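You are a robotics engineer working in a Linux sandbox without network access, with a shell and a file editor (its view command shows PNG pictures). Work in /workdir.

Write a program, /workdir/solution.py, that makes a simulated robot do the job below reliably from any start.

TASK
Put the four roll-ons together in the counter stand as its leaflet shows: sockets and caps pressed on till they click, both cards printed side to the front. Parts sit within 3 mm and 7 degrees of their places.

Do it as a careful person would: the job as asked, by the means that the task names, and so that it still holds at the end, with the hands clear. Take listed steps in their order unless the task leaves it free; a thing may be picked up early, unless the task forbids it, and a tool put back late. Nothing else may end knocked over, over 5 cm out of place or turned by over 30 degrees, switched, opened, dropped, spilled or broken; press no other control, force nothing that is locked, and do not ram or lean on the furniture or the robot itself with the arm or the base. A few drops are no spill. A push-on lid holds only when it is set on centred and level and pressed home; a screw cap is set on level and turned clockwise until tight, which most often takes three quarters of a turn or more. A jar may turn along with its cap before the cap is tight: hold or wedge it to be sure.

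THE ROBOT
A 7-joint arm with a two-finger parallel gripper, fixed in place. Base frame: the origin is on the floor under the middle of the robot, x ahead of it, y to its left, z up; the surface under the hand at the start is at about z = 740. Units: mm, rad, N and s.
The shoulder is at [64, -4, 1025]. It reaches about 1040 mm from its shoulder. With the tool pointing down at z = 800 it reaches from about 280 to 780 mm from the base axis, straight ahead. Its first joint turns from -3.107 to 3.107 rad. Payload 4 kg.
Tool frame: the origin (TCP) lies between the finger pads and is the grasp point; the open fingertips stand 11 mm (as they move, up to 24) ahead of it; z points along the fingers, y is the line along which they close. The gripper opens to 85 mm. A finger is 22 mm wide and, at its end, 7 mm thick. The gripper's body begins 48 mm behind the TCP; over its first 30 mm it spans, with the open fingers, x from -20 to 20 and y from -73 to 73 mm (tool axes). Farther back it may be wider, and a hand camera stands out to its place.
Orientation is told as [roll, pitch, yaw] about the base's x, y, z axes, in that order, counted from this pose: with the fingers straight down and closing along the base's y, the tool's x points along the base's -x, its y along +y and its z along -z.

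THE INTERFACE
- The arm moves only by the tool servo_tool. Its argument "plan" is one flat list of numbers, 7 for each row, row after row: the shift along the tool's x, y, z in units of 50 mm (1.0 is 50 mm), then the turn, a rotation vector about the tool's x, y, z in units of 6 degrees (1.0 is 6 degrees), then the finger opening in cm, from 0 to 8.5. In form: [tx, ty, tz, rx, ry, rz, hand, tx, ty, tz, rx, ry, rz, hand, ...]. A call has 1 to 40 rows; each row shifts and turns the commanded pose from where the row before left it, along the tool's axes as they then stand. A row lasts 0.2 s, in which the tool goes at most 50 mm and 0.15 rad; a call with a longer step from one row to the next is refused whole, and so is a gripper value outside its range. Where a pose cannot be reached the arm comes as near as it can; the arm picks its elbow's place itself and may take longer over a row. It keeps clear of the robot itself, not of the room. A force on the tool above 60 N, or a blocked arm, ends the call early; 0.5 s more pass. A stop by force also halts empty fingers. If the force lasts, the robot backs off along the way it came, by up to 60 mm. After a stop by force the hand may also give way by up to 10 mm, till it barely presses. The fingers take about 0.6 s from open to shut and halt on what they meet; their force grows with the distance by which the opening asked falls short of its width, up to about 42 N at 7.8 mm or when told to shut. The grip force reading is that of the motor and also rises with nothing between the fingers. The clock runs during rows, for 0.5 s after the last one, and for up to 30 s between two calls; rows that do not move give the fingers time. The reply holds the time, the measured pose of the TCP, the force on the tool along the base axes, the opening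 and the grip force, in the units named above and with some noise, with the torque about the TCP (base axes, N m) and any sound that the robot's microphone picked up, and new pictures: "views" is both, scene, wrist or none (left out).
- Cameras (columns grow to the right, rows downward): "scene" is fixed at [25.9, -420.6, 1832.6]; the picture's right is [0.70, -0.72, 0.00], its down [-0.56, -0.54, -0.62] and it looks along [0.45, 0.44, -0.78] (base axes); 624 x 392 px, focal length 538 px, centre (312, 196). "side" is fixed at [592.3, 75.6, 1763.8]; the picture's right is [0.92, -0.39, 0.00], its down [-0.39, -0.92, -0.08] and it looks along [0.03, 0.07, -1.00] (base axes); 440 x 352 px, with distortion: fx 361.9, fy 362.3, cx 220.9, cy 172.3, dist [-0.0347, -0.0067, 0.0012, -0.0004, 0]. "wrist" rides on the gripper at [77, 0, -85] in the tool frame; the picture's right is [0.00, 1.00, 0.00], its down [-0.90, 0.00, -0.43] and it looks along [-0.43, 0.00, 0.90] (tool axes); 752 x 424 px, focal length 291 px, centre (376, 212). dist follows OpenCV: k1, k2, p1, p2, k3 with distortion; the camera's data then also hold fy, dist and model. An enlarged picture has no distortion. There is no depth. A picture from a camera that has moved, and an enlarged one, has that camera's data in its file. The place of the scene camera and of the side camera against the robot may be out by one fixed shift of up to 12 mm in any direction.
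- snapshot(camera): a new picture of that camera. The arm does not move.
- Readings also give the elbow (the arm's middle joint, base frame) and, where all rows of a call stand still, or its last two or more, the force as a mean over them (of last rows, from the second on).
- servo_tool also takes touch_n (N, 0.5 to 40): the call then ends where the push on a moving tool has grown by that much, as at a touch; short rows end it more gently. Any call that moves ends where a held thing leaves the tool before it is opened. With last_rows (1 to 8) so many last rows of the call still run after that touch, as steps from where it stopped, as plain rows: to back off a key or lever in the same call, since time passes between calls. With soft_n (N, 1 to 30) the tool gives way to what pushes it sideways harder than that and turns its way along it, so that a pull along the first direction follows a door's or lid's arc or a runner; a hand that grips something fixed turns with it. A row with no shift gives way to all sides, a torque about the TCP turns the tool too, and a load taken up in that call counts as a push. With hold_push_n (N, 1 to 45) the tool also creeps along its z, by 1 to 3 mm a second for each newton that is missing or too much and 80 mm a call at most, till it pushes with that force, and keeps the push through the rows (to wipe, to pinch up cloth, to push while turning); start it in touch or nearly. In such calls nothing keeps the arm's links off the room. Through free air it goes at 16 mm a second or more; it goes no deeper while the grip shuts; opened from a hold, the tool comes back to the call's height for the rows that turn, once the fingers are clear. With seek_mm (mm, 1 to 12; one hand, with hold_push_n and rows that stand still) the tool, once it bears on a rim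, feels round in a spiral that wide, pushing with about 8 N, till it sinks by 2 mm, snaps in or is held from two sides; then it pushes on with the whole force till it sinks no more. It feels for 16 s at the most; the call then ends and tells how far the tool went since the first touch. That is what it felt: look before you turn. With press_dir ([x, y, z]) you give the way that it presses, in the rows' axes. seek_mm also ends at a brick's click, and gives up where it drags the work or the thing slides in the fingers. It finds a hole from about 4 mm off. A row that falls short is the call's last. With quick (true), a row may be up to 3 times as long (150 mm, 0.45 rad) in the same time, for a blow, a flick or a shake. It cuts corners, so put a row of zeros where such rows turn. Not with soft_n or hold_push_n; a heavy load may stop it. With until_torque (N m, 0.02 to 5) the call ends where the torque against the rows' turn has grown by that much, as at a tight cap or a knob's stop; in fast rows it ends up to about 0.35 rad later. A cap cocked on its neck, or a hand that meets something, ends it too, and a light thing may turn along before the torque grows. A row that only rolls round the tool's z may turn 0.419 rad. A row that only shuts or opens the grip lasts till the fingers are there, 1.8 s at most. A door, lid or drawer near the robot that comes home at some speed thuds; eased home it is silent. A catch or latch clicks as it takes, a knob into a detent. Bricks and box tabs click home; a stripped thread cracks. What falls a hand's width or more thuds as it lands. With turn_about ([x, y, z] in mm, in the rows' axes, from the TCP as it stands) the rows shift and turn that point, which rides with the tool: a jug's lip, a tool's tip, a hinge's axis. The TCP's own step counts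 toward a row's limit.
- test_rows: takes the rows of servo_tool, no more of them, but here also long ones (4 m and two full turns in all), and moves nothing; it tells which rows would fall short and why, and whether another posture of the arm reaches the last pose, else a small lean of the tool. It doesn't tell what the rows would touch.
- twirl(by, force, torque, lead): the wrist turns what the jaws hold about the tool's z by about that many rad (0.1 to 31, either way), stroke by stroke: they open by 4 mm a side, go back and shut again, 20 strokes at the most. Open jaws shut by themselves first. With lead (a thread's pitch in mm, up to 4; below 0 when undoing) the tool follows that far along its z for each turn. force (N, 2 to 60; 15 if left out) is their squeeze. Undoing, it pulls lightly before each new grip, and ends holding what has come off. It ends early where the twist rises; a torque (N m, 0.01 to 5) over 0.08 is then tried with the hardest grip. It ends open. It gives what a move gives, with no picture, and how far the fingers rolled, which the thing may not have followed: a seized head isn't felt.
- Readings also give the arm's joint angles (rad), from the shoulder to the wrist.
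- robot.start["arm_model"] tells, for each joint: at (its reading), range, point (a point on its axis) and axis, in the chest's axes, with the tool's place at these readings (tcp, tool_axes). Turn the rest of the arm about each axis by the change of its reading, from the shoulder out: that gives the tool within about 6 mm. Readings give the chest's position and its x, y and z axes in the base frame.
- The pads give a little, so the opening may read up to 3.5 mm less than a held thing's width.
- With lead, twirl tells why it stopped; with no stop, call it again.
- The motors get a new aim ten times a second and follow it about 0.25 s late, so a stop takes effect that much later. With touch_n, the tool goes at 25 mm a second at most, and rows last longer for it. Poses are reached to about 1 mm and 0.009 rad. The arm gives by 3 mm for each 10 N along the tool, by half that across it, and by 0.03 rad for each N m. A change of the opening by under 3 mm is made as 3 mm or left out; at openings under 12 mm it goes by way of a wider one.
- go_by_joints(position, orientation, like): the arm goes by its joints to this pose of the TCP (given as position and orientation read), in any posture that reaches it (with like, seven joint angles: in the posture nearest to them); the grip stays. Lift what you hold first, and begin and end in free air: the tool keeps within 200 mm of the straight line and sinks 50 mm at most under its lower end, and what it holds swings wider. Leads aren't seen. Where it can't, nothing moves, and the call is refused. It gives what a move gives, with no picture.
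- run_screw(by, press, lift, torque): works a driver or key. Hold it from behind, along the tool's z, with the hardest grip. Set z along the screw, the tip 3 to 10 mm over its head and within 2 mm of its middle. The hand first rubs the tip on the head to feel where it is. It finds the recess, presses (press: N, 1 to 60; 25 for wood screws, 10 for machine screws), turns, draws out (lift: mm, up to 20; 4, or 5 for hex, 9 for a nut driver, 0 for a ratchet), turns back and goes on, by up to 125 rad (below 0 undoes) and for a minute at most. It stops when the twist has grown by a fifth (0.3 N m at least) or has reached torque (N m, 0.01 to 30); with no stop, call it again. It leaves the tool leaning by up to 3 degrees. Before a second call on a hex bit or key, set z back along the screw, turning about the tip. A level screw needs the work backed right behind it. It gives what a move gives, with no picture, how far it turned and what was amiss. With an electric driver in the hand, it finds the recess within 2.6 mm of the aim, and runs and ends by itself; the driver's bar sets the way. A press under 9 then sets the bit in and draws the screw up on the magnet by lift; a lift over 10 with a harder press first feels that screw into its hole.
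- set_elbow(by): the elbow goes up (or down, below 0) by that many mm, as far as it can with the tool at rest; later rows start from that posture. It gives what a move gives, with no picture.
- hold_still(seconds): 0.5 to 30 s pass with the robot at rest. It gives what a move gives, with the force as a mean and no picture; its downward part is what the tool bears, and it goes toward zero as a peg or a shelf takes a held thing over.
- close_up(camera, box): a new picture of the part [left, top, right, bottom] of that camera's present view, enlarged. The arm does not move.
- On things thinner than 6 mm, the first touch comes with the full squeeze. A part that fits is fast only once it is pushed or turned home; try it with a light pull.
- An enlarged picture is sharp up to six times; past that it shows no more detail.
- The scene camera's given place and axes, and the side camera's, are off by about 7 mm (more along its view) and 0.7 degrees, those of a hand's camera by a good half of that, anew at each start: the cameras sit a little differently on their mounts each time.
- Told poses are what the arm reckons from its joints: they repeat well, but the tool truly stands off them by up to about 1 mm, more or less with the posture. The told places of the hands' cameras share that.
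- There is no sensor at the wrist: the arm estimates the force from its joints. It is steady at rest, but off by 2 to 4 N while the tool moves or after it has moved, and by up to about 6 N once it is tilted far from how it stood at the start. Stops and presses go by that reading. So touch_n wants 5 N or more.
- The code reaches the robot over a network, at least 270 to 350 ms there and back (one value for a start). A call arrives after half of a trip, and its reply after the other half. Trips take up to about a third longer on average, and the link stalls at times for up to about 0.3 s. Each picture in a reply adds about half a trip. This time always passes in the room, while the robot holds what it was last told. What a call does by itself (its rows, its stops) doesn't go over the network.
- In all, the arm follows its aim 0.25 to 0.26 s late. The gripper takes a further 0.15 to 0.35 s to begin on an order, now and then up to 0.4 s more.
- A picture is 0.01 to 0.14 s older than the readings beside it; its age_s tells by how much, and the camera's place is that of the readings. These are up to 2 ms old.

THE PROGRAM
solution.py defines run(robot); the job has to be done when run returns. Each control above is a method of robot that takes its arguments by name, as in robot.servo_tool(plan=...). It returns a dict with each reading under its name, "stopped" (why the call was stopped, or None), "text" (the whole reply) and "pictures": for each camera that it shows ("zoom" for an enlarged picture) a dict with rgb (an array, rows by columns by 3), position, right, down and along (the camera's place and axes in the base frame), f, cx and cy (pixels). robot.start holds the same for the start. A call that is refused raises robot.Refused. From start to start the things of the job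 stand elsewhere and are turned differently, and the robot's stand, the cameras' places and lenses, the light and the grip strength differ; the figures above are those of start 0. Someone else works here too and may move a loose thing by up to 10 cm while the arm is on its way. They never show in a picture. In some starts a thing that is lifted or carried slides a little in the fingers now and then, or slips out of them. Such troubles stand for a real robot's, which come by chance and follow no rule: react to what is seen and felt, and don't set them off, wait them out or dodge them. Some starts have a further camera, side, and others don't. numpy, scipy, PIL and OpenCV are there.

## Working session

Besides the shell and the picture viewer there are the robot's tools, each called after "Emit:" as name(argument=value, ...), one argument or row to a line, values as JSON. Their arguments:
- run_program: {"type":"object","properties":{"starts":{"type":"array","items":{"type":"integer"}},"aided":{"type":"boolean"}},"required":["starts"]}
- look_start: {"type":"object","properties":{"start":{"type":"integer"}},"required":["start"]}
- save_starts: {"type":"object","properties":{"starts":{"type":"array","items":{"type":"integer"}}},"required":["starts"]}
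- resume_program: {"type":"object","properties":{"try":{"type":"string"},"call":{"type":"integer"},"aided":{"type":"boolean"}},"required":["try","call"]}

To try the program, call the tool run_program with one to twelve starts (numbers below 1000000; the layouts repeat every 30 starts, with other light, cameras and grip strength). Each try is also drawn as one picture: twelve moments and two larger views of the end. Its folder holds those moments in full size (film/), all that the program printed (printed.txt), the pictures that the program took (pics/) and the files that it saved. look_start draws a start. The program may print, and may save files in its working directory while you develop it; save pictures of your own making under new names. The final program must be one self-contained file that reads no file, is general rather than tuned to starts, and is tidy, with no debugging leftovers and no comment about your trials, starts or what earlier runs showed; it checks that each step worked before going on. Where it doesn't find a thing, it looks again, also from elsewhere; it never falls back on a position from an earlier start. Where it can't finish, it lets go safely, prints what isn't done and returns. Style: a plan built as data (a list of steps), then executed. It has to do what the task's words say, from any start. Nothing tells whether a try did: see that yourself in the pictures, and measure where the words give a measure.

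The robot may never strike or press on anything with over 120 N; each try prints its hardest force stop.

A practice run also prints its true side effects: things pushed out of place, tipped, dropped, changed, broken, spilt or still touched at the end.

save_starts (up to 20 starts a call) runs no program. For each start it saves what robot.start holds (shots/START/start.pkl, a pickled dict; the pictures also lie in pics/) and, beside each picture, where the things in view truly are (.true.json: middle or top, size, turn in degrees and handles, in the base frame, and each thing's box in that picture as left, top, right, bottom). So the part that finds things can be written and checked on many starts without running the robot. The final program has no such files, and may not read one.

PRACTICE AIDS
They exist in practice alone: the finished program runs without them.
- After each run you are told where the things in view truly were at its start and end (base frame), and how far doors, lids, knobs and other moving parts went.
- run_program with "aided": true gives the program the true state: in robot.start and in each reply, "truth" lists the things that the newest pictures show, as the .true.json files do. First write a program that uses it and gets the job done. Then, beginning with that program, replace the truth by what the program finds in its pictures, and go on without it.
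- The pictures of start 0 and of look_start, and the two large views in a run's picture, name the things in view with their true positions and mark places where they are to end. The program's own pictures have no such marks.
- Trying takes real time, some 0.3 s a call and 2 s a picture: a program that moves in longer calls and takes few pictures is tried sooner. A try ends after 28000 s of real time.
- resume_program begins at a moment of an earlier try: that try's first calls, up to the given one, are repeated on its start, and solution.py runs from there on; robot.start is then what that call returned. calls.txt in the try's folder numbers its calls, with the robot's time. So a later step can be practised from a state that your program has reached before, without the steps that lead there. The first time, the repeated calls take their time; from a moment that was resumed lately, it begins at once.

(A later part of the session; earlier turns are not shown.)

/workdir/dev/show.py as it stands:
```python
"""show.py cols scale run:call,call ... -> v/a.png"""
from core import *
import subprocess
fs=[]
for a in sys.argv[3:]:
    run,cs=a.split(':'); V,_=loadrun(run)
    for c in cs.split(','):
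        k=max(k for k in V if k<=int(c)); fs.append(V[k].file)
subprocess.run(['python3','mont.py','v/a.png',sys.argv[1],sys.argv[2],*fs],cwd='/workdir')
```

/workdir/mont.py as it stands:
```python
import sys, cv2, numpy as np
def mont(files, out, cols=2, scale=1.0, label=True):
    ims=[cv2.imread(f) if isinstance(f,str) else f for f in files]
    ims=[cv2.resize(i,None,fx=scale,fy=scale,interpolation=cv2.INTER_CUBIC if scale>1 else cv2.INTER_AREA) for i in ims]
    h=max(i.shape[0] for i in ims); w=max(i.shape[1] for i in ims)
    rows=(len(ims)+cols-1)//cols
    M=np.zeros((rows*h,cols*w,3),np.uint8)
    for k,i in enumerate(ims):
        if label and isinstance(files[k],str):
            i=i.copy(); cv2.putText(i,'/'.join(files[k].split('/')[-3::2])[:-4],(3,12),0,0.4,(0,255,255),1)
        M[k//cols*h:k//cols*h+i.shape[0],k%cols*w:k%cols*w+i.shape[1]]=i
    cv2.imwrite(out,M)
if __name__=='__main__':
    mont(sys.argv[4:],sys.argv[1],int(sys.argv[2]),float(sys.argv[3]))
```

Emit:
run_program(
  starts=[100,101,102,103,104,105,106,107,108,109,110,111],
)

```text
start 100: the program ran to its end; ended at 1764 s after 714 calls; force stops 0; side effects: none; picture: runs/037_start100/film.png
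truly, at the start (base frame, mm): wooden counter stand middle [608.0, 21.0, 756.0], turned -85.0 degrees; green well plate middle [488.0, 21.0, 748.0], turned -88.0 degrees; green header card middle [615.0, 344.0, 810.0], turned 8.0 degrees; yellow ticket middle [483.0, 323.0, 768.0], turned 8.0 degrees; brown roll-on bottle middle [311.0, 229.0, 772.0], turned -126.0 degrees; white roller ball middle [366.0, 0.0, 752.0], turned -95.0 degrees; brown roll-on bottle middle [791.0, 301.0, 772.0], turned 106.0 degrees; white roller ball middle [390.0, -79.0, 752.0], turned 88.0 degrees; brown roll-on bottle middle [423.0, 248.0, 772.0], turned -65.0 degrees; white roller ball middle [411.0, 98.0, 752.0], turned 99.0 degrees; brown roll-on bottle middle [594.0, 414.0, 772.0], turned 72.0 degrees; white roller ball middle [711.0, 94.0, 752.0], turned -40.0 degrees; white ball socket middle [510.0, 208.0, 750.0], turned -97.0 degrees; orange cap middle [359.0, -154.0, 760.0], turned -111.0 degrees; white ball socket middle [560.0, 248.0, 750.0], turned -96.0 degrees; orange cap middle [471.0, -237.0, 760.0], turned -84.0 degrees
truly, at the end (base frame, mm): wooden counter stand middle [608.0, 21.0, 756.0], turned -85.0 degrees; green well plate middle [609.0, 21.0, 764.0], turned -85.0 degrees; green header card middle [653.0, 26.0, 818.0], turned -85.0 degrees; yellow ticket middle [563.0, 16.0, 776.0], turned -85.0 degrees; brown roll-on bottle middle [607.0, 48.0, 788.0], turned -121.0 degrees; white roller ball middle [607.0, 48.0, 831.0], turned -95.0 degrees; brown roll-on bottle middle [617.0, -60.0, 788.0], turned 157.0 degrees; white roller ball middle [617.0, -60.0, 831.0], turned 92.0 degrees; brown roll-on bottle middle [612.0, -6.0, 788.0], turned -59.0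 degrees; white roller ball middle [612.0, -6.0, 831.0], turned 125.0 degrees; brown roll-on bottle middle [603.0, 101.0, 788.0], turned 77.0 degrees; white roller ball middle [602.0, 101.0, 831.0], turned -66.0 degrees; white ball socket middle [607.0, 48.0, 822.0], turned -92.0 degrees; orange cap middle [607.0, 48.0, 828.0], turned -106.0 degrees; white ball socket middle [617.0, -60.0, 822.0], turned -91.0 degrees; orange cap middle [612.0, -6.0, 828.0], turned -79.0 degrees
ball 4: the ball does not go in
header card: the header card rests on a corner
header card: the header card does not go in
All steps are done.

start 101: the program ran to its end; ended at 1340 s after 505 calls; force stops 0; side effects: none; picture: runs/037_start101/film.png
truly, at the start (base frame, mm): wooden counter stand middle [609.0, -55.0, 756.0], turned -91.0 degrees; green well plate middle [372.0, 26.0, 748.0], turned -163.0 degrees; green header card middle [726.0, 300.0, 810.0], turned -13.0 degrees; yellow ticket middle [595.0, 328.0, 768.0], turned -13.0 degrees; brown roll-on bottle middle [735.0, 103.0, 772.0], turned 104.0 degrees; white roller ball middle [445.0, -351.0, 752.0], turned 69.0 degrees; brown roll-on bottle middle [411.0, 153.0, 772.0], turned -61.0 degrees; white roller ball middle [486.0, -297.0, 752.0], turned 167.0 degrees; brown roll-on bottle middle [732.0, -46.0, 772.0], turned 179.0 degrees; white roller ball middle [430.0, -97.0, 752.0], turned 90.0 degrees; brown roll-on bottle middle [729.0, 29.0, 772.0], turned 135.0 degrees; white roller ball middle [402.0, -154.0, 752.0], turned 53.0 degrees; white ball socket middle [480.0, 175.0, 750.0], turned -81.0 degrees; orange cap middle [428.0, -216.0, 760.0], turned -115.0 degrees; white ball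 socket middle [535.0, 146.0, 750.0], turned 115.0 degrees; orange cap middle [554.0, -286.0, 760.0], turned -147.0 degrees
truly, at the end (base frame, mm): wooden counter stand middle [609.0, -55.0, 756.0], turned -91.0 degrees; green well plate middle [610.0, -54.0, 764.0], turned -91.0 degrees; green header card middle [654.0, -55.0, 818.0], turned -91.0 degrees; yellow ticket middle [564.0, -53.0, 776.0], turned -91.0 degrees; brown roll-on bottle middle [611.0, -27.0, 788.0], turned 88.0 degrees; white roller ball middle [609.0, -135.0, 831.0], turned 66.0 degrees; brown roll-on bottle middle [609.0, -82.0, 788.0], turned -62.0 degrees; white roller ball middle [612.0, 27.0, 831.0], turned 169.0 degrees; brown roll-on bottle middle [609.0, -134.0, 788.0], turned -152.0 degrees; white roller ball middle [611.0, -27.0, 831.0], turned 84.0 degrees; brown roll-on bottle middle [612.0, 27.0, 788.0], turned 104.0 degrees; white roller ball middle [610.0, -82.0, 831.0], turned 35.0 degrees; white ball socket middle [611.0, -27.0, 822.0], turned -82.0 degrees; orange cap middle [611.0, -27.0, 828.0], turned -131.0 degrees; white ball socket middle [609.0, -82.0, 822.0], turned 113.0 degrees; orange cap middle [609.0, -82.0, 828.0], turned -148.0 degrees
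socket 2: the socket is not where it was
All steps are done.

start 102: the simulator could not run this start; take another

start 103: the program ran to its end; ended at 1230 s after 463 calls; force stops 0; side effects: none; picture: runs/037_start103/film.png
truly, at the start (base frame, mm): wooden counter stand middle [621.0, 8.0, 756.0], turned -90.0 degrees; green well plate middle [412.0, 26.0, 748.0], turned 20.0 degrees; green header card middle [708.0, 366.0, 810.0], turned 0.0 degrees; yellow ticket middle [574.0, 363.0, 768.0], turned 0.0 degrees; brown roll-on bottle middle [461.0, 339.0, 772.0], turned -168.0 degrees; white roller ball middle [722.0, 65.0, 752.0], turned -69.0 degrees; brown roll-on bottle middle [527.0, 264.0, 772.0], turned -102.0 degrees; white roller ball middle [652.0, -234.0, 752.0], turned -62.0 degrees; brown roll-on bottle middle [315.0, 166.0, 772.0], turned -74.0 degrees; white roller ball middle [519.0, -105.0, 752.0], turned 125.0 degrees; brown roll-on bottle middle [631.0, 287.0, 772.0], turned -30.0 degrees; white roller ball middle [728.0, -86.0, 752.0], turned -26.0 degrees; white ball socket middle [485.0, 192.0, 750.0], turned -79.0 degrees; orange cap middle [484.0, -242.0, 760.0], turned -70.0 degrees; white ball socket middle [594.0, 188.0, 750.0], turned 115.0 degrees; orange cap middle [579.0, -255.0, 760.0], turned -89.0 degrees
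truly, at the end (base frame, mm): wooden counter stand middle [621.0, 8.0, 756.0], turned -90.0 degrees; green well plate middle [622.0, 8.0, 764.0], turned 90.0 degrees; green header card middle [666.0, 9.0, 818.0], turned -90.0 degrees; yellow ticket middle [576.0, 9.0, 776.0], turned -90.0 degrees; brown roll-on bottle middle [622.0, -20.0, 788.0], turned -168.0 degrees; white roller ball middle [623.0, 89.0, 831.0], turned -84.0 degrees; brown roll-on bottle middle [622.0, -74.0, 788.0], turned -103.0 degrees; brown roll-on bottle middle [622.0, 35.0, 788.0], turned -71.0 degrees; white roller ball middle [622.0, 35.0, 831.0], turned 119.0 degrees; brown roll-on bottle middle [623.0, 90.0, 788.0], turned -31.0 degrees; white roller ball middle [622.0, -74.0, 831.0], turned -32.0 degrees; white ball socket middle [622.0, -74.0, 822.0], turned -80.0 degrees; orange cap middle [622.0, -20.0, 828.0], turned -70.0 degrees; white ball socket middle [622.0, 35.0, 822.0], turned 115.0 degrees; orange cap middle [622.0, 35.0, 828.0], turned -89.0 degrees; white ball socket middle [622.0, -20.0, 822.0], turned -84.0 degrees
All steps are done.

start 104: the simulator could not run this start; take another

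start 105: the simulator could not run this start; take another

start 106: the program ran to its end; ended at 1516 s after 549 calls; force stops 0; side effects: none; picture: runs/037_start106/film.png
truly, at the start (base frame, mm): wooden counter stand middle [657.0, 105.0, 756.0], turned -86.0 degrees; green well plate middle [507.0, 106.0, 748.0], turned -94.0 degrees; green header card middle [677.0, 493.0, 810.0], turned 6.0 degrees; yellow ticket middle [544.0, 478.0, 768.0], turned 6.0 degrees; brown roll-on bottle middle [586.0, 375.0, 772.0], turned 46.0 degrees; white roller ball middle [380.0, -153.0, 752.0], turned 24.0 degrees; brown roll-on bottle middle [781.0, 226.0, 772.0], turned 97.0 degrees; white roller ball middle [504.0, -195.0, 752.0], turned -89.0 degrees; brown roll-on bottle middle [425.0, 282.0, 772.0], turned 176.0 degrees; white roller ball middle [756.0, 30.0, 752.0], turned -100.0 degrees; brown roll-on bottle middle [709.0, 411.0, 772.0], turned -57.0 degrees; white roller ball middle [875.0, -189.0, 752.0], turned 162.0 degrees; white ball socket middle [543.0, 277.0, 750.0], turned -79.0 degrees; orange cap middle [567.0, -139.0, 760.0], turned 175.0 degrees; white ball socket middle [630.0, 281.0, 750.0], turned -88.0 degrees; orange cap middle [633.0, -165.0, 760.0], turned -87.0 degrees
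truly, at the end (base frame, mm): wooden counter stand middle [657.0, 105.0, 756.0], turned -86.0 degrees; green well plate middle [657.0, 106.0, 764.0], turned -86.0 degrees; green header card middle [702.0, 109.0, 818.0], turned -86.0 degrees; yellow ticket middle [611.0, 102.0, 776.0], turned -86.0 degrees; brown roll-on bottle middle [656.0, 133.0, 788.0], turned 50.0 degrees; white roller ball middle [660.0, 79.0, 831.0], turned 39.0 degrees; brown roll-on bottle middle [652.0, 187.0, 788.0], turned 55.0 degrees; white roller ball middle [657.0, 132.0, 831.0], turned -91.0 degrees; brown roll-on bottle middle [660.0, 79.0, 788.0], turned 180.0 degrees; white roller ball middle [664.0, 26.0, 831.0], turned -85.0 degrees; brown roll-on bottle middle [664.0, 25.0, 788.0], turned -53.0 degrees; white roller ball middle [652.0, 187.0, 831.0], turned 148.0 degrees; white ball socket middle [664.0, 25.0, 822.0], turned -75.0 degrees; orange cap middle [656.0, 133.0, 828.0], turned 179.0 degrees; white ball socket middle [660.0, 79.0, 822.0], turned -85.0 degrees; orange cap middle [664.0, 25.0, 828.0], turned -83.0 degrees
plate: the plate is not where it was
All steps are done.

start 107: the program ran to its end; ended at 1253 s after 478 calls; force stops 0; side effects: none; picture: runs/037_start107/film.png
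truly, at the start (base frame, mm): wooden counter stand middle [601.0, 151.0, 756.0], turned -88.0 degrees; green well plate middle [409.0, 418.0, 748.0], turned 0.0 degrees; green header card middle [650.0, 510.0, 810.0], turned -2.0 degrees; yellow ticket middle [516.0, 511.0, 768.0], turned -2.0 degrees; brown roll-on bottle middle [410.0, 202.0, 772.0], turned 22.0 degrees; white roller ball middle [508.0, 152.0, 752.0], turned -108.0 degrees; brown roll-on bottle middle [355.0, 513.0, 772.0], turned 100.0 degrees; white roller ball middle [711.0, 183.0, 752.0], turned -23.0 degrees; brown roll-on bottle middle [694.0, 410.0, 772.0], turned 90.0 degrees; white roller ball middle [700.0, -151.0, 752.0], turned 3.0 degrees; brown roll-on bottle middle [721.0, 84.0, 772.0], turned 147.0 degrees; white roller ball middle [893.0, -117.0, 752.0], turned 119.0 degrees; white ball socket middle [448.0, 271.0, 750.0], turned -135.0 degrees; orange cap middle [429.0, -3.0, 760.0], turned -76.0 degrees; white ball socket middle [460.0, 348.0, 750.0], turned -104.0 degrees; orange cap middle [485.0, -117.0, 760.0], turned -69.0 degrees
truly, at the end (base frame, mm): wooden counter stand middle [601.0, 151.0, 756.0], turned -88.0 degrees; green well plate middle [602.0, 150.0, 764.0], turned -88.0 degrees; green header card middle [646.0, 153.0, 818.0], turned -88.0 degrees; yellow ticket middle [556.0, 148.0, 776.0], turned -88.0 degrees; brown roll-on bottle middle [602.0, 178.0, 788.0], turned 25.0 degrees; white roller ball middle [602.0, 177.0, 831.0], turned -98.0 degrees; brown roll-on bottle middle [605.0, 70.0, 788.0], turned 57.0 degrees; white roller ball middle [600.0, 231.0, 831.0], turned -21.0 degrees; brown roll-on bottle middle [604.0, 123.0, 788.0], turned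 90.0 degrees; white roller ball middle [604.0, 122.0, 831.0], turned 2.0 degrees; brown roll-on bottle middle [599.0, 231.0, 788.0], turned 119.0 degrees; white roller ball middle [605.0, 69.0, 831.0], turned 165.0 degrees; white ball socket middle [602.0, 178.0, 822.0], turned -132.0 degrees; orange cap middle [605.0, 70.0, 828.0], turned -104.0 degrees; white ball socket middle [599.0, 231.0, 822.0], turned -101.0 degrees; orange cap middle [602.0, 178.0, 828.0], turned -67.0 degrees
All steps are done.

start 108: the simulator could not run this start; take another

start 109: the program ran to its end; ended at 1192 s after 460 calls; force stops 0; side effects: none; picture: runs/037_start109/film.png
truly, at the start (base frame, mm): wooden counter stand middle [615.0, -30.0, 756.0], turned -90.0 degrees; green well plate middle [418.0, -23.0, 748.0], turned -24.0 degrees; green header card middle [673.0, 319.0, 810.0], turned -10.0 degrees; yellow ticket middle [540.0, 340.0, 768.0], turned -10.0 degrees; brown roll-on bottle middle [379.0, 266.0, 772.0], turned 44.0 degrees; white roller ball middle [489.0, -138.0, 752.0], turned 142.0 degrees; brown roll-on bottle middle [493.0, 232.0, 772.0], turned -3.0 degrees; white roller ball middle [506.0, -396.0, 752.0], turned -43.0 degrees; brown roll-on bottle middle [607.0, 241.0, 772.0], turned 95.0 degrees; white roller ball middle [657.0, -187.0, 752.0], turned 55.0 degrees; brown roll-on bottle middle [714.0, 30.0, 772.0], turned 82.0 degrees; white roller ball middle [353.0, -133.0, 752.0], turned -130.0 degrees; white ball socket middle [493.0, 160.0, 750.0], turned -91.0 degrees; orange cap middle [391.0, -272.0, 760.0], turned -119.0 degrees; white ball socket middle [430.0, 135.0, 750.0], turned 30.0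 degrees; orange cap middle [539.0, -334.0, 760.0], turned -68.0 degrees
truly, at the end (base frame, mm): wooden counter stand middle [615.0, -30.0, 756.0], turned -90.0 degrees; green well plate middle [615.0, -30.0, 764.0], turned -90.0 degrees; green header card middle [660.0, -29.0, 818.0], turned -90.0 degrees; yellow ticket middle [570.0, -30.0, 776.0], turned -90.0 degrees; brown roll-on bottle middle [616.0, -57.0, 788.0], turned 44.0 degrees; white roller ball middle [616.0, -57.0, 831.0], turned 153.0 degrees; brown roll-on bottle middle [616.0, -3.0, 788.0], turned -2.0 degrees; white roller ball middle [615.0, -112.0, 831.0], turned -8.0 degrees; brown roll-on bottle middle [615.0, -112.0, 788.0], turned 94.0 degrees; white roller ball middle [615.0, 51.0, 831.0], turned 64.0 degrees; brown roll-on bottle middle [615.0, 51.0, 788.0], turned 52.0 degrees; white roller ball middle [616.0, -3.0, 831.0], turned -125.0 degrees; white ball socket middle [616.0, -3.0, 822.0], turned -90.0 degrees; orange cap middle [616.0, -57.0, 829.0], turned -119.0 degrees; white ball socket middle [615.0, -112.0, 822.0], turned 30.0 degrees; orange cap middle [616.0, -3.0, 828.0], turned -67.0 degrees
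All steps are done.

start 110: the program ran to its end; ended at 1932 s after 683 calls; force stops 0; side effects: none; picture: runs/037_start110/film.png
truly, at the start (base frame, mm): wooden counter stand middle [610.0, 47.0, 756.0], turned -96.0 degrees; green well plate middle [492.0, 31.0, 748.0], turned -90.0 degrees; green header card middle [653.0, 379.0, 810.0], turned -3.0 degrees; yellow ticket middle [519.0, 383.0, 768.0], turned -3.0 degrees; brown roll-on bottle middle [408.0, 213.0, 772.0], turned -13.0 degrees; white roller ball middle [389.0, -9.0, 752.0], turned -171.0 degrees; brown roll-on bottle middle [538.0, 312.0, 772.0], turned 20.0 degrees; white roller ball middle [399.0, -133.0, 752.0], turned 151.0 degrees; brown roll-on bottle middle [627.0, 268.0, 772.0], turned 42.0 degrees; white roller ball middle [893.0, -268.0, 752.0], turned 15.0 degrees; brown roll-on bottle middle [723.0, 156.0, 772.0], turned 66.0 degrees; white roller ball middle [717.0, 49.0, 752.0], turned 21.0 degrees; white ball socket middle [513.0, 226.0, 750.0], turned -98.0 degrees; orange cap middle [477.0, -276.0, 760.0], turned 155.0 degrees; white ball socket middle [568.0, 223.0, 750.0], turned -94.0 degrees; orange cap middle [563.0, -271.0, 760.0], turned -58.0 degrees
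truly, at the end (base frame, mm): wooden counter stand middle [610.0, 47.0, 756.0], turned -96.0 degrees; green well plate middle [610.0, 48.0, 764.0], turned -96.0 degrees; green header card middle [655.0, 43.0, 818.0], turned -96.0 degrees; yellow ticket middle [565.0, 51.0, 776.0], turned -96.0 degrees; brown roll-on bottle middle [608.0, 21.0, 788.0], turned -21.0 degrees; white roller ball middle [613.0, 75.0, 831.0], turned -177.0 degrees; brown roll-on bottle middle [618.0, 129.0, 788.0], turned 104.0 degrees; white roller ball middle [608.0, 21.0, 831.0], turned 151.0 degrees; brown roll-on bottle middle [613.0, 75.0, 788.0], turned 36.0 degrees; white roller ball middle [619.0, 129.0, 831.0], turned 25.0 degrees; brown roll-on bottle middle [602.0, -33.0, 788.0], turned 16.0 degrees; white roller ball middle [602.0, -33.0, 831.0], turned 30.0 degrees; white ball socket middle [618.0, 129.0, 822.0], turned 48.0 degrees; orange cap middle [608.0, 21.0, 828.0], turned 148.0 degrees; white ball socket middle [602.0, -33.0, 822.0], turned -100.0 degrees; orange cap middle [613.0, 75.0, 828.0], turned -64.0 degrees
bottle 1: the bottle did not come up (stopped in row 8: the held thing left the tool; the commanded pose is now the measured one)
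socket 4: no such part is in sight
ball 4: the hand did not get where it was sent (stopped in row 7: the held thing left the tool; the commanded pose is now the measured one)
ticket: the ticket did not come up (stopped in row 5: the held thing left the tool; the commanded pose is now the measured one)
All steps are done.

start 111: the program ran to its end; ended at 1156 s after 444 calls; force stops 0; side effects: none; picture: runs/037_start111/film.png
truly, at the start (base frame, mm): wooden counter stand middle [611.0, 171.0, 756.0], turned 89.0 degrees; green well plate middle [481.0, 180.0, 748.0], turned -88.0 degrees; green header card middle [609.0, 528.0, 810.0], turned -4.0 degrees; yellow ticket middle [475.0, 534.0, 768.0], turned -4.0 degrees; brown roll-on bottle middle [386.0, 255.0, 772.0], turned -26.0 degrees; white roller ball middle [540.0, 145.0, 752.0], turned 79.0 degrees; brown roll-on bottle middle [638.0, 454.0, 772.0], turned -56.0 degrees; white roller ball middle [752.0, 56.0, 752.0], turned -169.0 degrees; brown roll-on bottle middle [776.0, 496.0, 772.0], turned 30.0 degrees; white roller ball middle [698.0, -114.0, 752.0], turned 85.0 degrees; brown roll-on bottle middle [710.0, 110.0, 772.0], turned -75.0 degrees; white roller ball middle [825.0, -86.0, 752.0], turned -5.0 degrees; white ball socket middle [413.0, 328.0, 750.0], turned -85.0 degrees; orange cap middle [357.0, 8.0, 760.0], turned -93.0 degrees; white ball socket middle [508.0, 367.0, 750.0], turned -67.0 degrees; orange cap middle [579.0, -128.0, 760.0], turned 162.0 degrees
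truly, at the end (base frame, mm): wooden counter stand middle [611.0, 171.0, 756.0], turned 89.0 degrees; green well plate middle [612.0, 172.0, 764.0], turned -91.0 degrees; green header card middle [567.0, 172.0, 818.0], turned 89.0 degrees; yellow ticket middle [657.0, 171.0, 776.0], turned 89.0 degrees; brown roll-on bottle middle [612.0, 145.0, 788.0], turned -26.0 degrees; white roller ball middle [611.0, 145.0, 831.0], turned 161.0 degrees; brown roll-on bottle middle [611.0, 91.0, 788.0], turned -27.0 degrees; white roller ball middle [615.0, 254.0, 831.0], turned -143.0 degrees; brown roll-on bottle middle [615.0, 253.0, 788.0], turned -106.0 degrees; white roller ball middle [613.0, 199.0, 831.0], turned 94.0 degrees; brown roll-on bottle middle [613.0, 199.0, 788.0], turned -134.0 degrees; white roller ball middle [611.0, 92.0, 831.0], turned 11.0 degrees; white ball socket middle [615.0, 253.0, 822.0], turned -86.0 degrees; orange cap middle [613.0, 199.0, 828.0], turned -96.0 degrees; white ball socket middle [611.0, 91.0, 822.0], turned -68.0 degrees; orange cap middle [611.0, 91.0, 828.0], turned -169.0 degrees
All steps are done.
```

```bash
cd /workdir; ls -d runs/037*; for s in 102 104 105 108; do ls runs/037_start$s 2>/dev/null | head; tail -3 runs/037_start$s/notes.txt 2>/dev/null; done; free -m; df -h /workdir /tmp | cat; python3 dev/digest.py 037 | tr -d "'" | cut -c1-1400
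```

```text
runs/037_start100
runs/037_start101
runs/037_start102
runs/037_start103
runs/037_start104
runs/037_start105
runs/037_start106
runs/037_start107
runs/037_start108
runs/037_start109
runs/037_start110
runs/037_start111
notes.txt
pics
printed.txt
solution.py
  35 travel 0.0 5 [616. -24. 900.] [-270.   -0.    0.]
  39 calibrate 0.44 4822
  39 calibrate 0.94 5212
notes.txt
pics
printed.txt
solution.py
  35 travel 4.5 5 [672. 104. 900.] [-270.   -0.    0.]
  39 calibrate 0.45 4951
  39 calibrate 0.93 4901
notes.txt
pics
printed.txt
solution.py
  35 travel 0.5 5 [620. -32. 900.] [-270.   -0.    0.]
  39 calibrate 0.47 4962
  39 calibrate 0.95 5179
notes.txt
pics
printed.txt
solution.py
   0 ==== looking round 0
  28 travel 23.7 2 [628. 100. 900.] [-90.   0.  -0.]
               total        used        free      shared  buff/cache   available
Mem:            3984         325        3720          13         126        3659
Swap:              0           0           0
Filesystem      Size  Used Avail Use% Mounted on
/dev/vda        252G  9.9G   72G  13% /
/dev/vda        252G  9.9G   72G  13% /
037_start100 real 3001 cpu 259 press {26: 4, 20: 2} gaps {ball4: [11.5, 11.4, 11.3, 11.4, 11.1, 11.8, 11.3, 11.6, 11.4, 14.8], headercard: [29.4, 34.4, 34.7, 31.4, 33.7, 8.9], headercard#1: [26.3, 26.1, 27.0, 26.9, 27.3, 26.8, 18.6, 23.1, 25.3, 25.4], headercard#2: [28.5, 28.8, 28.4, 28.5, 29.1, 28.5, 29.5, 29.0, 5.0], ticket: [-0.1]} tops {headercard: [-0.9, -0.4, 0.6, 0.5], headercard#2: [-0.2, 0.1], ticket: [1.0, 1.3]}
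    315:ball4 TROUBLE the ball does not go in; 523:headercard TROUBLE the header card rests on a corner; 612:headercard#1 TROUBLE the header card does not go in
037_start101 real 2450 cpu 252 press {26: 4, 20: 2} gaps {headercard: [3.6], ticket: [-0.1]} tops {headercard: [-0.0, -0.2, 0.6, 0.5], ticket: [0.5, 0.8]}
    130:socket2 found 0.02; 138:socket2 found 0.0; 141:socket2 TROUBLE the socket is not where it was; 336:ball4 light 1.0
037_start102  press {} gaps {} tops {}
    
037_start103 real 2337 cpu 221 press {26: 4, 20: 3} gaps {headercard: [0.8], ticket: [-0.2]} tops {headercard: [0.2, 0.2, 0.9, 0.5], ticket: [1.0, 0.9]}
    221:socket4 {stopped: stopped in row 4: the held thing left the tool; the commanded pose is now the measured one}
037_start104  press {} gaps {} tops {}
    
037_start105  press {} gaps {} tops {}
    
037_start106 real 2478 cpu 244 press {26: 4, 20: 4} gaps {headercard: [2.5], ticket: [0.4]} tops {headercard: [6.0, 3.3, -4.8, 0.1, 0.2, 0.5, 0.2], ticket: [0.7, 0.9]}
    31:lookinground travel 44.4; 34:lookinground travel 61.8; 37:lookinground travel 51.5; 45:plate found 0.05; 52:plate found 0.03; 54:plate TROUBLE the plate is not where it was
037_start107 real 2327 cpu 223 press {26: 4, 20: 4} gaps {headercard: [0.7], ticket: [3.6]} tops {headercard: [0.6, 0.3, 0.7, 0.4], ticket: [-5.8, 0.5, 0.8]}
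    
037_start108  press {} gaps {} tops {}
    
037_start109 real 2267 cpu 202 press {26: 4, 20: 3} gaps {headercard: [-1.0], ticket: [-0.4]} tops {headercard: [0.1, -0.2, 0.3, -0.0], ticket: [0.8, 0.9]}
    
037_start110 real 3148 cpu 432 press {26: 4, 20: 3} gaps {headercard: [4.7], ticket#1: [0.2]} tops {headercard: [-0.8, -0.8, -0.2, -0.6], ticket#1: [0.0, 0.6]}
    29:lookinground travel 39.7; 96:bottle1 {stopped: stopped in row 8: the held thing left the tool; the commanded pose is now the measured one}; 96:bottle1 TROUBLE the bottle did not come up (stopped in row 8: the held thing left the tool; the commanded pose is now the measured one); 262:socket4 TROUBLE no such part is in sight; 407:ball4 {heard: thud, stopped: stopped in row 7: the held thing left the tool; the commanded pose is now the me; 407:ball4 TROUBLE the hand did not get where it was sent (stopped in row 7: the held thing left the tool; the commanded pose is now the measured one); 608:ticket {stopped: stopped in row 5: the held thing left the tool; the commanded pose is now the measured one}; 608:ticket TROUBLE the ticket did not come up (stopped in row 5: the held thing left the tool; the commanded pose is now the measured one)
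037_start111 real 2187 cpu 211 press {26: 4, 20: 2} gaps {headercard: [3.2], ticket: [-0.1]} tops {headercard: [-0.3, -0.2, -0.7, 0.0], ticket: [0.2, 0.9]}
    
```

```bash
cd /workdir; dmesg 2>/dev/null | tail -5; awk '$1>=262 && $1<=375' runs/037_start100/notes.txt | grep -v "travel 0.0" | cut -c1-200
```

```text
 264 seated 0.8 181 [0.5 0.5 0.3] [0. 0. 0.]
 264 ball light 1 1.25
 264 ==== ball 4 0
 264 choose 0.4 [710.6  94.2 740.5] [-30.    4.3  -2.5] 25 0
 265 travel 0.3 5 [709.7  94.8 804. ] [-30.    4.3  -2.5]
 269 found 1.0 156 [-0.6  0.3 -0. ]
 273 grip 0.46 69 [-1.9 -0.1  1.4] [ 0.  -0.2 -0. ] [46]
 273 travel 0.1 5 [600.5 102.  884.9] [-55.1   2.5  -4. ]
 275 stand 0.95 185 [-1.5 -0.5]
 276 grip 0.62 71 [-0.6 -0.1 -4.2] [ 0. -0. -0.] [62]
 278 gap 11.5 [0.5 0.2]
 280 grip 0.62 71 [-0.5 -0.1 -4.3] [ 0.  0. -0.] [62]
 282 gap 11.4 [ 0.1 -0.1]
 284 grip 0.62 71 [-0.5 -0.1 -4.3] [ 0.  0. -0.] [62]
 286 gap 11.3 [2.1 0.3]
 288 grip 0.61 71 [-0.5 -0.1 -4.3] [ 0.  0. -0.] [61]
 290 gap 11.4 [-1.3  0.4]
 292 grip 0.58 71 [-0.5 -0.1 -4.3] [ 0.  0. -0.] [58]
 294 gap 11.1 [-0.5  0.7]
 296 grip 0.59 71 [-0.6 -0.1 -4.3] [ 0.  0. -0.] [59]
 298 gap 11.8 [ 0.3 -0.9]
 300 grip 0.58 71 [-0.5 -0.1 -4.3] [ 0.  0. -0.] [58]
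 302 gap 11.3 [0.7 1. ]
 304 grip 0.62 71 [-0.6 -0.1 -4.3] [ 0.  0. -0.] [62]
 306 gap 11.6 [-0.4 -0.9]
 308 grip 0.13 71 [ 1.1 -0.2  1.1] [ 0.   0.1 -0. ] [13]
 310 gap 11.4 [-1.3  1.1]
 312 grip 0.55 71 [-0.6 -0.1 -7.3] [ 0.  0. -0.] [55]
 314 gap 14.8 [ 1.1 -1.3]
 315 TROUBLE the ball does not go in
 315 ==== ball 4 1
 317 travel 0.3 5 [709.1  95.1 794. ] [-30.    4.1  -2.7]
 319 grip 0.13 67 [ 0.2 -0.7  0.2] [ 0.  0. -0.] [13]
 352 follow 0.94 2769 [0.5 0.4]
 352 stock 6 [438.5 992.5 766.4] [('ca', 359, -154), ('ca', 471, -237), ('ca', 594, -257), ('ca', 755, -266), ('he', 616, 341), ('ti', 483, 322)]
 352    stray ball 0.96 [708.   92.  754.3]
 352    stray ball 0.4 [ 784.  -184.   754.3]
 352    stray ball 0.4 [772.  152.  786.3]
 352    stray ball 0.33 [ 624.  -168.   754.3]
 352    stray ball 0.31 [768.  104.  786.3]
 359        1.0 234 2.7 [709.7  94.6 752.9] [0.0, 0.0, 1.0]
 359        1.0 234 2.7 [709.7  94.6 752.9] [0.0, 0.0, 1.0]
 359 choose 0.3 [709.7  94.6 740.4] [-30.    4.3  -2.5] 25 0
 360 travel 0.1 5 [708.8  95.1 803.8] [-30.    4.3  -2.5]
 364 found 1.0 156 [-0.5  0.2  0.1]
 368 grip 0.54 69 [-0.1 -0.2 -0.7] [ 0.  0. -0.] [54]
 370 stand 0.96 186 [-0.3 -0.5]
 371 grip 0.68 71 [-0.5 -0.1 -0.2] [ 0. -0. -0.] [68]
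 373 gap 6.6 [0.4 0.7]
```

```bash
cd /workdir; n=$(grep -n "==== header card 0" runs/037_start100/notes.txt | head -1| cut -d: -f1); tail -n +$n runs/037_start100/notes.txt | grep -v "travel 0.0" | cut -c1-170 | head -120
```

```text
 456 ==== header card 0
 463 card 0.86 374 [-0.1  0.7 -0.4] [615.5 341.2 747.9] [-2.5 -0.2  7.7]
 463 print 0.53 1.0 0.188
 464 choose 0.5 [615.5 341.2 747.9] [-172.3    0.3   -2.5] 3 0
 468 found 0.9 275 [ 0.1 -0.7 -0. ]
 472 grip 0.96 134 [ 2.2 -1.2  0.7] [ 0.  -0.2 -0. ] [96, 95, 99, 100]
 472 travel 0.2 5 [652.8   2.3 917. ] [-264.9    0.    -0. ]
 475 stand 0.95 150 [1.1 0.6]
 476 grip 0.88 131 [ 1.   0.1 16.9] [-1.8 -3.2  0. ] [60, 64, 88, 86]
 478 gap 29.4 [8.1 0.4]
 480 grip 0.89 129 [ 2.3 -1.2  0.5] [ 0.6 -2.7  0. ] [89, 89, 92, 93]
 483 gap 34.4 [5.5 2.5]
 486 grip 0.57 121 [ 2.5 -1.2 -0.3] [ 1.5 -3.9 -0.2] [57, 59, 61, 68]
 489 gap 34.7 [6.2 3.8]
 492 grip 0.86 155 [ 2.  -0.7  3.2] [-2.  -4.1 -0.5] [86, 91, 98, 99]
 495 gap 31.4 [7.6 1.5]
 497 grip 0.9 122 [ 2.3 -1.   1. ] [-1.  -4.1 -0.1] [90, 92, 95, 95]
 500 gap 33.7 [6.4 3.1]
 503 grip 0.91 129 [ 1.4 -0.2 16.1] [ 0.1 -4.1 -0.2] [56, 71, 91, 92]
 511 gap 8.9 [-4. -1.]
 516 slotted 0.94 105 [-2.7 -2.   0.4] [-0.5 -0.   0.1] top -0.9
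 523 slotted 0.78 422 [-13.7  -0.2   7. ] [0.1 4.8 0.2] top -0.4
 523 TROUBLE the header card rests on a corner
 523 ==== header card 1
 552 follow 0.78 2636 [-0.7  0. ]
 552 stock 2 [438.5 992.2 763.3] [('he', 651, 38), ('ti', 483, 323)]
 559 card 0.82 439 [-0.1  0.1  0.2] [651.5  38.  763.6] [  3.7   3.8 -85. ]
 559 print 0.47 0.94 0.587
 560 choose 0.0 [651.5  38.  763.6] [-265.1   -0.3    4.8] 3 0
 565 found 0.91 276 [-0.  -1.2  0. ]
 569 grip 0.92 134 [ 3.6 -1.   0.6] [ 0.4 -0.1  0.1] [92, 90, 95, 96]
 572 stand 0.95 147 [0.9 0.1]
 573 grip 0.87 134 [ 3.7 -1.   0.7] [ 0.3 -0.1  0.1] [87, 88, 93, 95]
 575 gap 26.3 [6.8 1.4]
 577 grip 0.92 133 [ 3.7 -1.1  0.6] [ 0.2 -0.3  0.2] [92, 92, 97, 97]
 579 gap 26.1 [5.7 1.3]
 581 grip 0.91 132 [ 3.8 -1.1 -0. ] [ 0.9 -0.4  0.2] [91, 91, 95, 95]
 583 gap 27.0 [ 8.2 -0.1]
 585 grip 0.91 132 [ 3.8 -1.1 -0.2] [ 1.5 -0.4  0.3] [91, 91, 95, 96]
 587 gap 26.9 [ 4.5 -0.3]
 589 grip 0.91 132 [ 3.8 -1.1 -0.7] [ 1.9 -0.5  0.3] [91, 91, 95, 96]
 591 gap 27.3 [5.8 2.3]
 593 grip 0.91 132 [ 3.8 -1.1 -0.4] [ 1.6 -0.7  0.2] [91, 91, 95, 96]
 595 gap 26.8 [ 6.1 -1.3]
 597 grip 0.91 161 [ 3.3 -0.3 10.9] [-2.  -2.2  0.3] [80, 91, 94, 95]
 599 gap 18.6 [7.7 2. ]
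 601 grip 0.89 158 [ 3.2 -0.9  3.4] [-2.2 -0.7  0.2] [89, 88, 90, 88]
 603 gap 23.1 [ 5.  -0.7]
 605 grip 0.9 133 [ 3.5 -1.1  1.6] [-1.8 -0.9  0.2] [90, 89, 93, 93]
 607 gap 25.3 [4.9 2.5]
 609 grip 0.94 133 [ 3.6 -1.1  1.6] [-1.8 -1.1  0.1] [94, 93, 98, 98]
 611 gap 25.4 [ 6.7 -1.7]
 612 TROUBLE the header card does not go in
 612 ==== header card 2
 616 follow 0.94 272 [-0.8 -0.3]
 618 stand 0.92 181 [0.5 0.2]
 619 grip 0.9 134 [ 3.5 -1.2  1.4] [-1.1  0.4  0.1] [90, 92, 97, 96]
 621 gap 28.5 [6.1 1.1]
 623 grip 0.91 134 [ 3.5 -1.2  0.7] [-0.6  0.4  0.2] [91, 93, 99, 99]
 625 gap 28.8 [6.2 0.7]
 627 grip 0.9 134 [ 3.5 -1.2  0.8] [-0.3  0.3  0.2] [90, 92, 97, 98]
 629 gap 28.4 [7.5 0.8]
 631 grip 0.89 134 [ 3.5 -1.3  0.7] [-0.1  0.2  0.2] [89, 89, 95, 94]
 633 gap 28.5 [4.5 0.3]
 635 grip 0.87 134 [ 3.6 -1.3  0.2] [0.4 0.  0.2] [87, 88, 92, 92]
 637 gap 29.1 [5.5 1.6]
 639 grip 0.89 134 [ 3.6 -1.3  0.7] [ 0.1 -0.1  0.1] [89, 90, 95, 96]
 641 gap 28.5 [ 5.8 -0.6]
 643 grip 0.93 132 [ 3.5 -1.3 -0.1] [ 1.4 -0.3  0.2] [93, 90, 94, 95]
 645 gap 29.5 [6.7 1.3]
 647 grip 0.9 132 [ 3.6 -1.3 -0.1] [ 1.4 -0.3  0.2] [90, 89, 95, 94]
 649 gap 29.0 [ 5.  -1.3]
 651 grip 0.92 132 [ 2.7 -0.1 16.7] [-1.8 -2.3  0.2] [61, 64, 92, 93]
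 658 gap 5.0 [-1.9  3.7]
 663 slotted 0.98 104 [-0.9  0.  -0.2] [ 0.1 -0.  -0.3] top -0.2
 670 slotted 0.79 456 [-1.5  0.3 -0.1] [ 0.1 -0.  -0.1] top 0.1
 670 ==== ticket 0
 677 card 0.94 342 [-0.4  1.2  0. ] [482.7 323.7 748.4] [1.  0.1 7.7]
 677 print 0.46 1.0 0.273
 677 print -0.29 1.0 0.0
 678 choose 13.8 [482.7 323.7 748.4] [-172.3   -0.1    1. ] 3 0
 682 found 0.94 228 [ 0.3  0.3 -0. ]
 686 grip 0.91 116 [-0.5  0.3  0.2] [0.1 0.1 0.1] [91, 91, 89, 77]
 689 stand 0.94 82 [ 0.2 -0.5]
 690 grip 0.86 116 [-0.2  0.5  0. ] [ 0.4 -0.1  0. ] [86, 72, 72, 72]
 692 gap -0.1 [-0.   0.4]
 697 slotted 0.97 103 [0.8 0.3 0.4] [-1.1  0.  -0. ] top 1.0
 698 travel 0.5 5 [ 524.1 -135.1  900.5] [-178.2   20.6    0.7]
 704 slotted 0.89 394 [-0.   0.9  0.1] [-0.6  0.  -0. ] top 1.3
 704 ==== header card 0
 705 slotted 0.77 146 [-1.7 -0.  -0.5] [-0.3  0.  -0.1] top 0.6
 712 slotted 0.81 455 [-1.8  0.6 -0.2] [ 0.   0.  -0.1] top 0.5
 712 ==== withdrawing 0
 714 end, real 3001 cpu 259
```

```bash
cd /workdir/dev; grep -h -A8 "==== header card 0" ../runs/037_start103/notes.txt | grep grip | head -2; python3 show.py 3 0.7 037_start100:472,476,573,651 037_start103:$(grep -h -A8 "==== header card 0" ../runs/037_start103/notes.txt | grep grip | head -1 | awk '{print $1}') 037_start101:$(grep -h -A8 "==== header card 0" ../runs/037_start101/notes.txt | grep grip | head -1 | awk '{print $1}')
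```

```text
Traceback (most recent call last):
  File "/workdir/dev/show.py", line 8, in <module>
    k=max(k for k in V if k<=int(c)); fs.append(V[k].file)
  File "/workdir/dev/show.py", line 8, in <genexpr>
    k=max(k for k in V if k<=int(c)); fs.append(V[k].file)
                             ~~~^^^
ValueError: invalid literal for int() with base 10: ''
```

View /workdir/v/a.png

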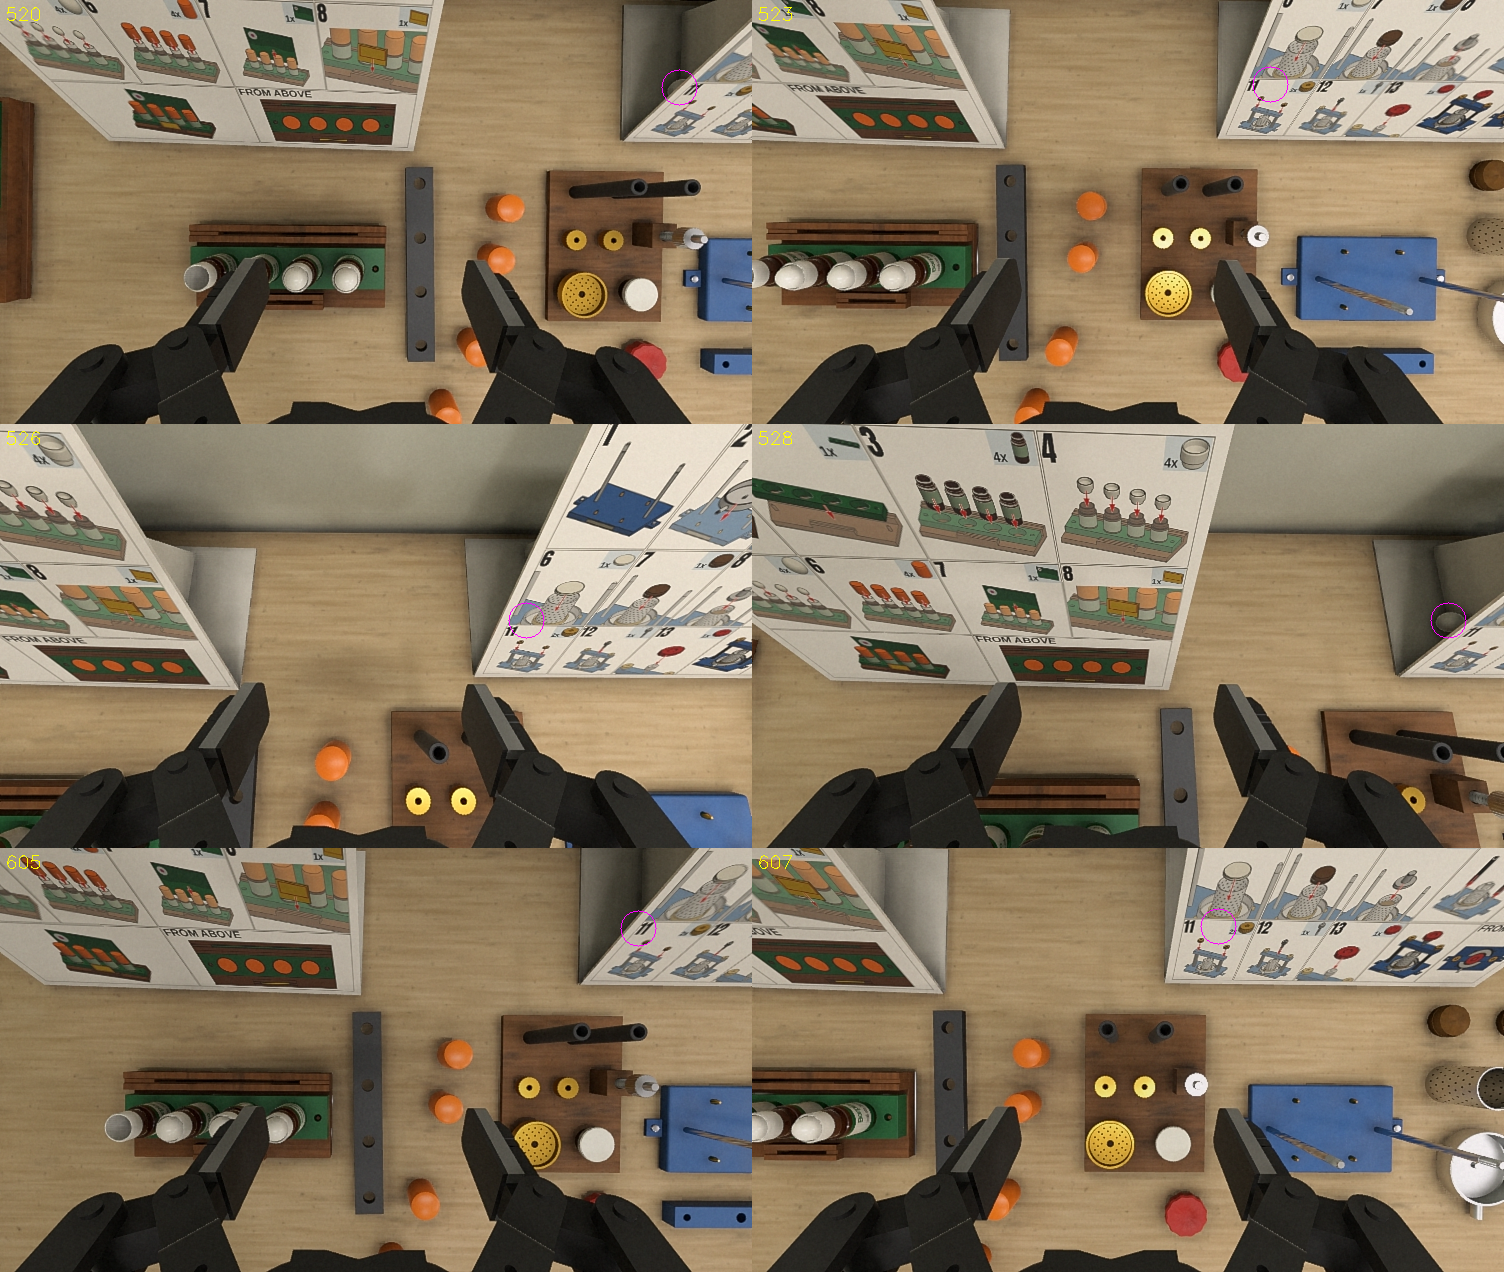

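```bash
cd /workdir/dev; g() { awk '/==== header card 0/{f=1} f&&$2=="grip"{print $1; exit}' ../runs/$1/notes.txt; }; python3 show.py 3 0.7 037_start100:472,476,573,651 037_start103:$(g 037_start103) 037_start101:$(g 037_start101); for r in ../runs/03[0-47]_*; do awk -v r=${r##*/} '/==== header card 0/{f=1} /==== ticket/{f=0} f&&$2=="grip"{print r,$0; n++; if(n==2) exit}' $r/notes.txt 2>/dev/null; done | tail -36 | cut -c1-120
```

```text
032_start65  560 grip 0.99 160 [ 0.6  0.1 -5.2] [-0.1 -0.  -0.2]
032_start65  563 grip 0.99 157 [ 0.6  0.2 -4.1] [-0.1  0.1 -0.2]
032_start66  440 grip 0.77 118 [ 1.1 -0.8  0.3] [-0.3 -0.6 -0.4]
032_start66  443 grip 0.75 141 [-0.4 -0.9 -0.3] [1.5 2.  0.4]
032_start67  490 grip 0.95 80 [-1.  -0.2 -1. ] [-0.   3.4 -0. ]
032_start67  494 grip 0.7 80 [-1.7 -0.3 -1.1] [-0.   2.6  0. ]
034_start51  389 grip 0.98 122 [ 2.2 -0.9  0.6] [ 0.  -2.5 -0. ] [98, 97, 91, 90]
034_start51  393 grip 0.95 125 [ 1.3 -1.   1.8] [ 0.1 -1.1  0.1] [95, 98, 98, 90]
034_start52  399 grip 0.96 160 [ 0.4  0.1 -2.2] [ 0.1  0.2 -0. ] [96, 99, 94, 68]
034_start52  402 grip 0.92 160 [ 0.4  0.2 -2.9] [-0.   0.3 -0. ] [92, 95, 77, 68]
034_start68  392 grip 0.96 134 [1.8 0.2 3.5] [ 0.2 -1.9  0.2] [96, 97, 93, 91]
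034_start68  396 grip 0.91 127 [0.6 0.  1. ] [ 0.1 -0.   0.2] [91, 91, 89, 95]
034_start70  476 grip 0.9 132 [-0.6  0.2  2.1] [0.3 0.1 0.2] [90, 92, 90, 89]
034_start70  479 grip 0.96 130 [-0.3  0.1 -0.2] [0.2 0.1 0.4] [96, 95, 96, 95]
034_start71  395 grip 0.99 154 [ 0.6  0.3 -3.8] [ 0.1 -0.1  0.1] [99, 100, 100, 61]
034_start71  398 grip 0.98 154 [ 0.5  0.4 -4.1] [ 0.1 -0.   0.1] [98, 91, 85, 83]
034_start72  396 grip 0.91 125 [ 1.2 -0.8  0.8] [-0.2 -1.6  0. ] [91, 93, 88, 83]
034_start72  400 grip 0.89 123 [ 0.7 -0.8 -0.7] [-0.1 -0.7  0.1] [89, 88, 88, 81]
034_start97  446 grip 0.79 117 [ 0.9 -0.6  0.5] [-0.2 -0.4 -0.2] [79, 82, 74, 77]
034_start97  449 grip 0.98 129 [-2.9 -0.4  5.8] [1.4 4.8 0.4] [68, 98, 97, 86]
037_start100  472 grip 0.96 134 [ 2.2 -1.2  0.7] [ 0.  -0.2 -0. ] [96, 95, 99, 100]
037_start100  476 grip 0.88 131 [ 1.   0.1 16.9] [-1.8 -3.2  0. ] [60, 64, 88, 86]
037_start101  438 grip 0.99 156 [ 0.7  0.2 -4.5] [ 0.   0.1 -0. ] [99, 100, 74, 64]
037_start101  441 grip 0.9 156 [ 0.8  0.1 -5.9] [0.1 0.1 0.1] [90, 94, 67, 85]
037_start103  396 grip 0.96 121 [1.4 0.1 0.6] [ 0.1 -1.7  0. ] [96, 99, 90, 90]
037_start103  400 grip 0.99 121 [-1.5 -0.2 -1.2] [-0.   2.7 -0. ] [99, 97, 89, 89]
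037_start106  448 grip 0.99 78 [-1.4 -0.  -0.6] [-0.   2.4  0.2] [99, 98, 96, 91]
037_start106  452 grip 0.76 78 [-2.1 -0.1 -2.4] [-0.1  3.9  0.2] [76, 72, 55, 52]
037_start107  404 grip 0.99 129 [-1.3 -0.5 -2.3] [-0.1  1.1  0.1] [99, 100, 100, 81]
037_start107  408 grip 0.97 134 [-0.6 -0.8 -0.7] [-0.1  0.6  0.2] [97, 97, 99, 92]
037_start109  390 grip 1.0 124 [-0.3  0.3  0. ] [-0.5  0.1  0.1] [100, 100, 100, 94]
037_start109  393 grip 0.94 125 [-0.3  0.4  0.5] [-0.4 -0.  -0.2] [94, 96, 98, 95]
037_start110  571 grip 0.98 160 [ 0.2 -0.3 -3.1] [-0.3  0.1  0.1] [98, 100, 96, 71]
037_start110  574 grip 0.91 158 [ 0.5 -0.1 -5. ] [-0.4 -0.1  0. ] [91, 97, 86, 81]
037_start111  376 grip 0.91 125 [1.5 0.  0.7] [ 0.1 -2.1 -0.2] [91, 96, 93, 87]
037_start111  380 grip 0.94 125 [0.1 0.  1.7] [ 0.2 -1.7 -0.1] [94, 98, 92, 92]
```

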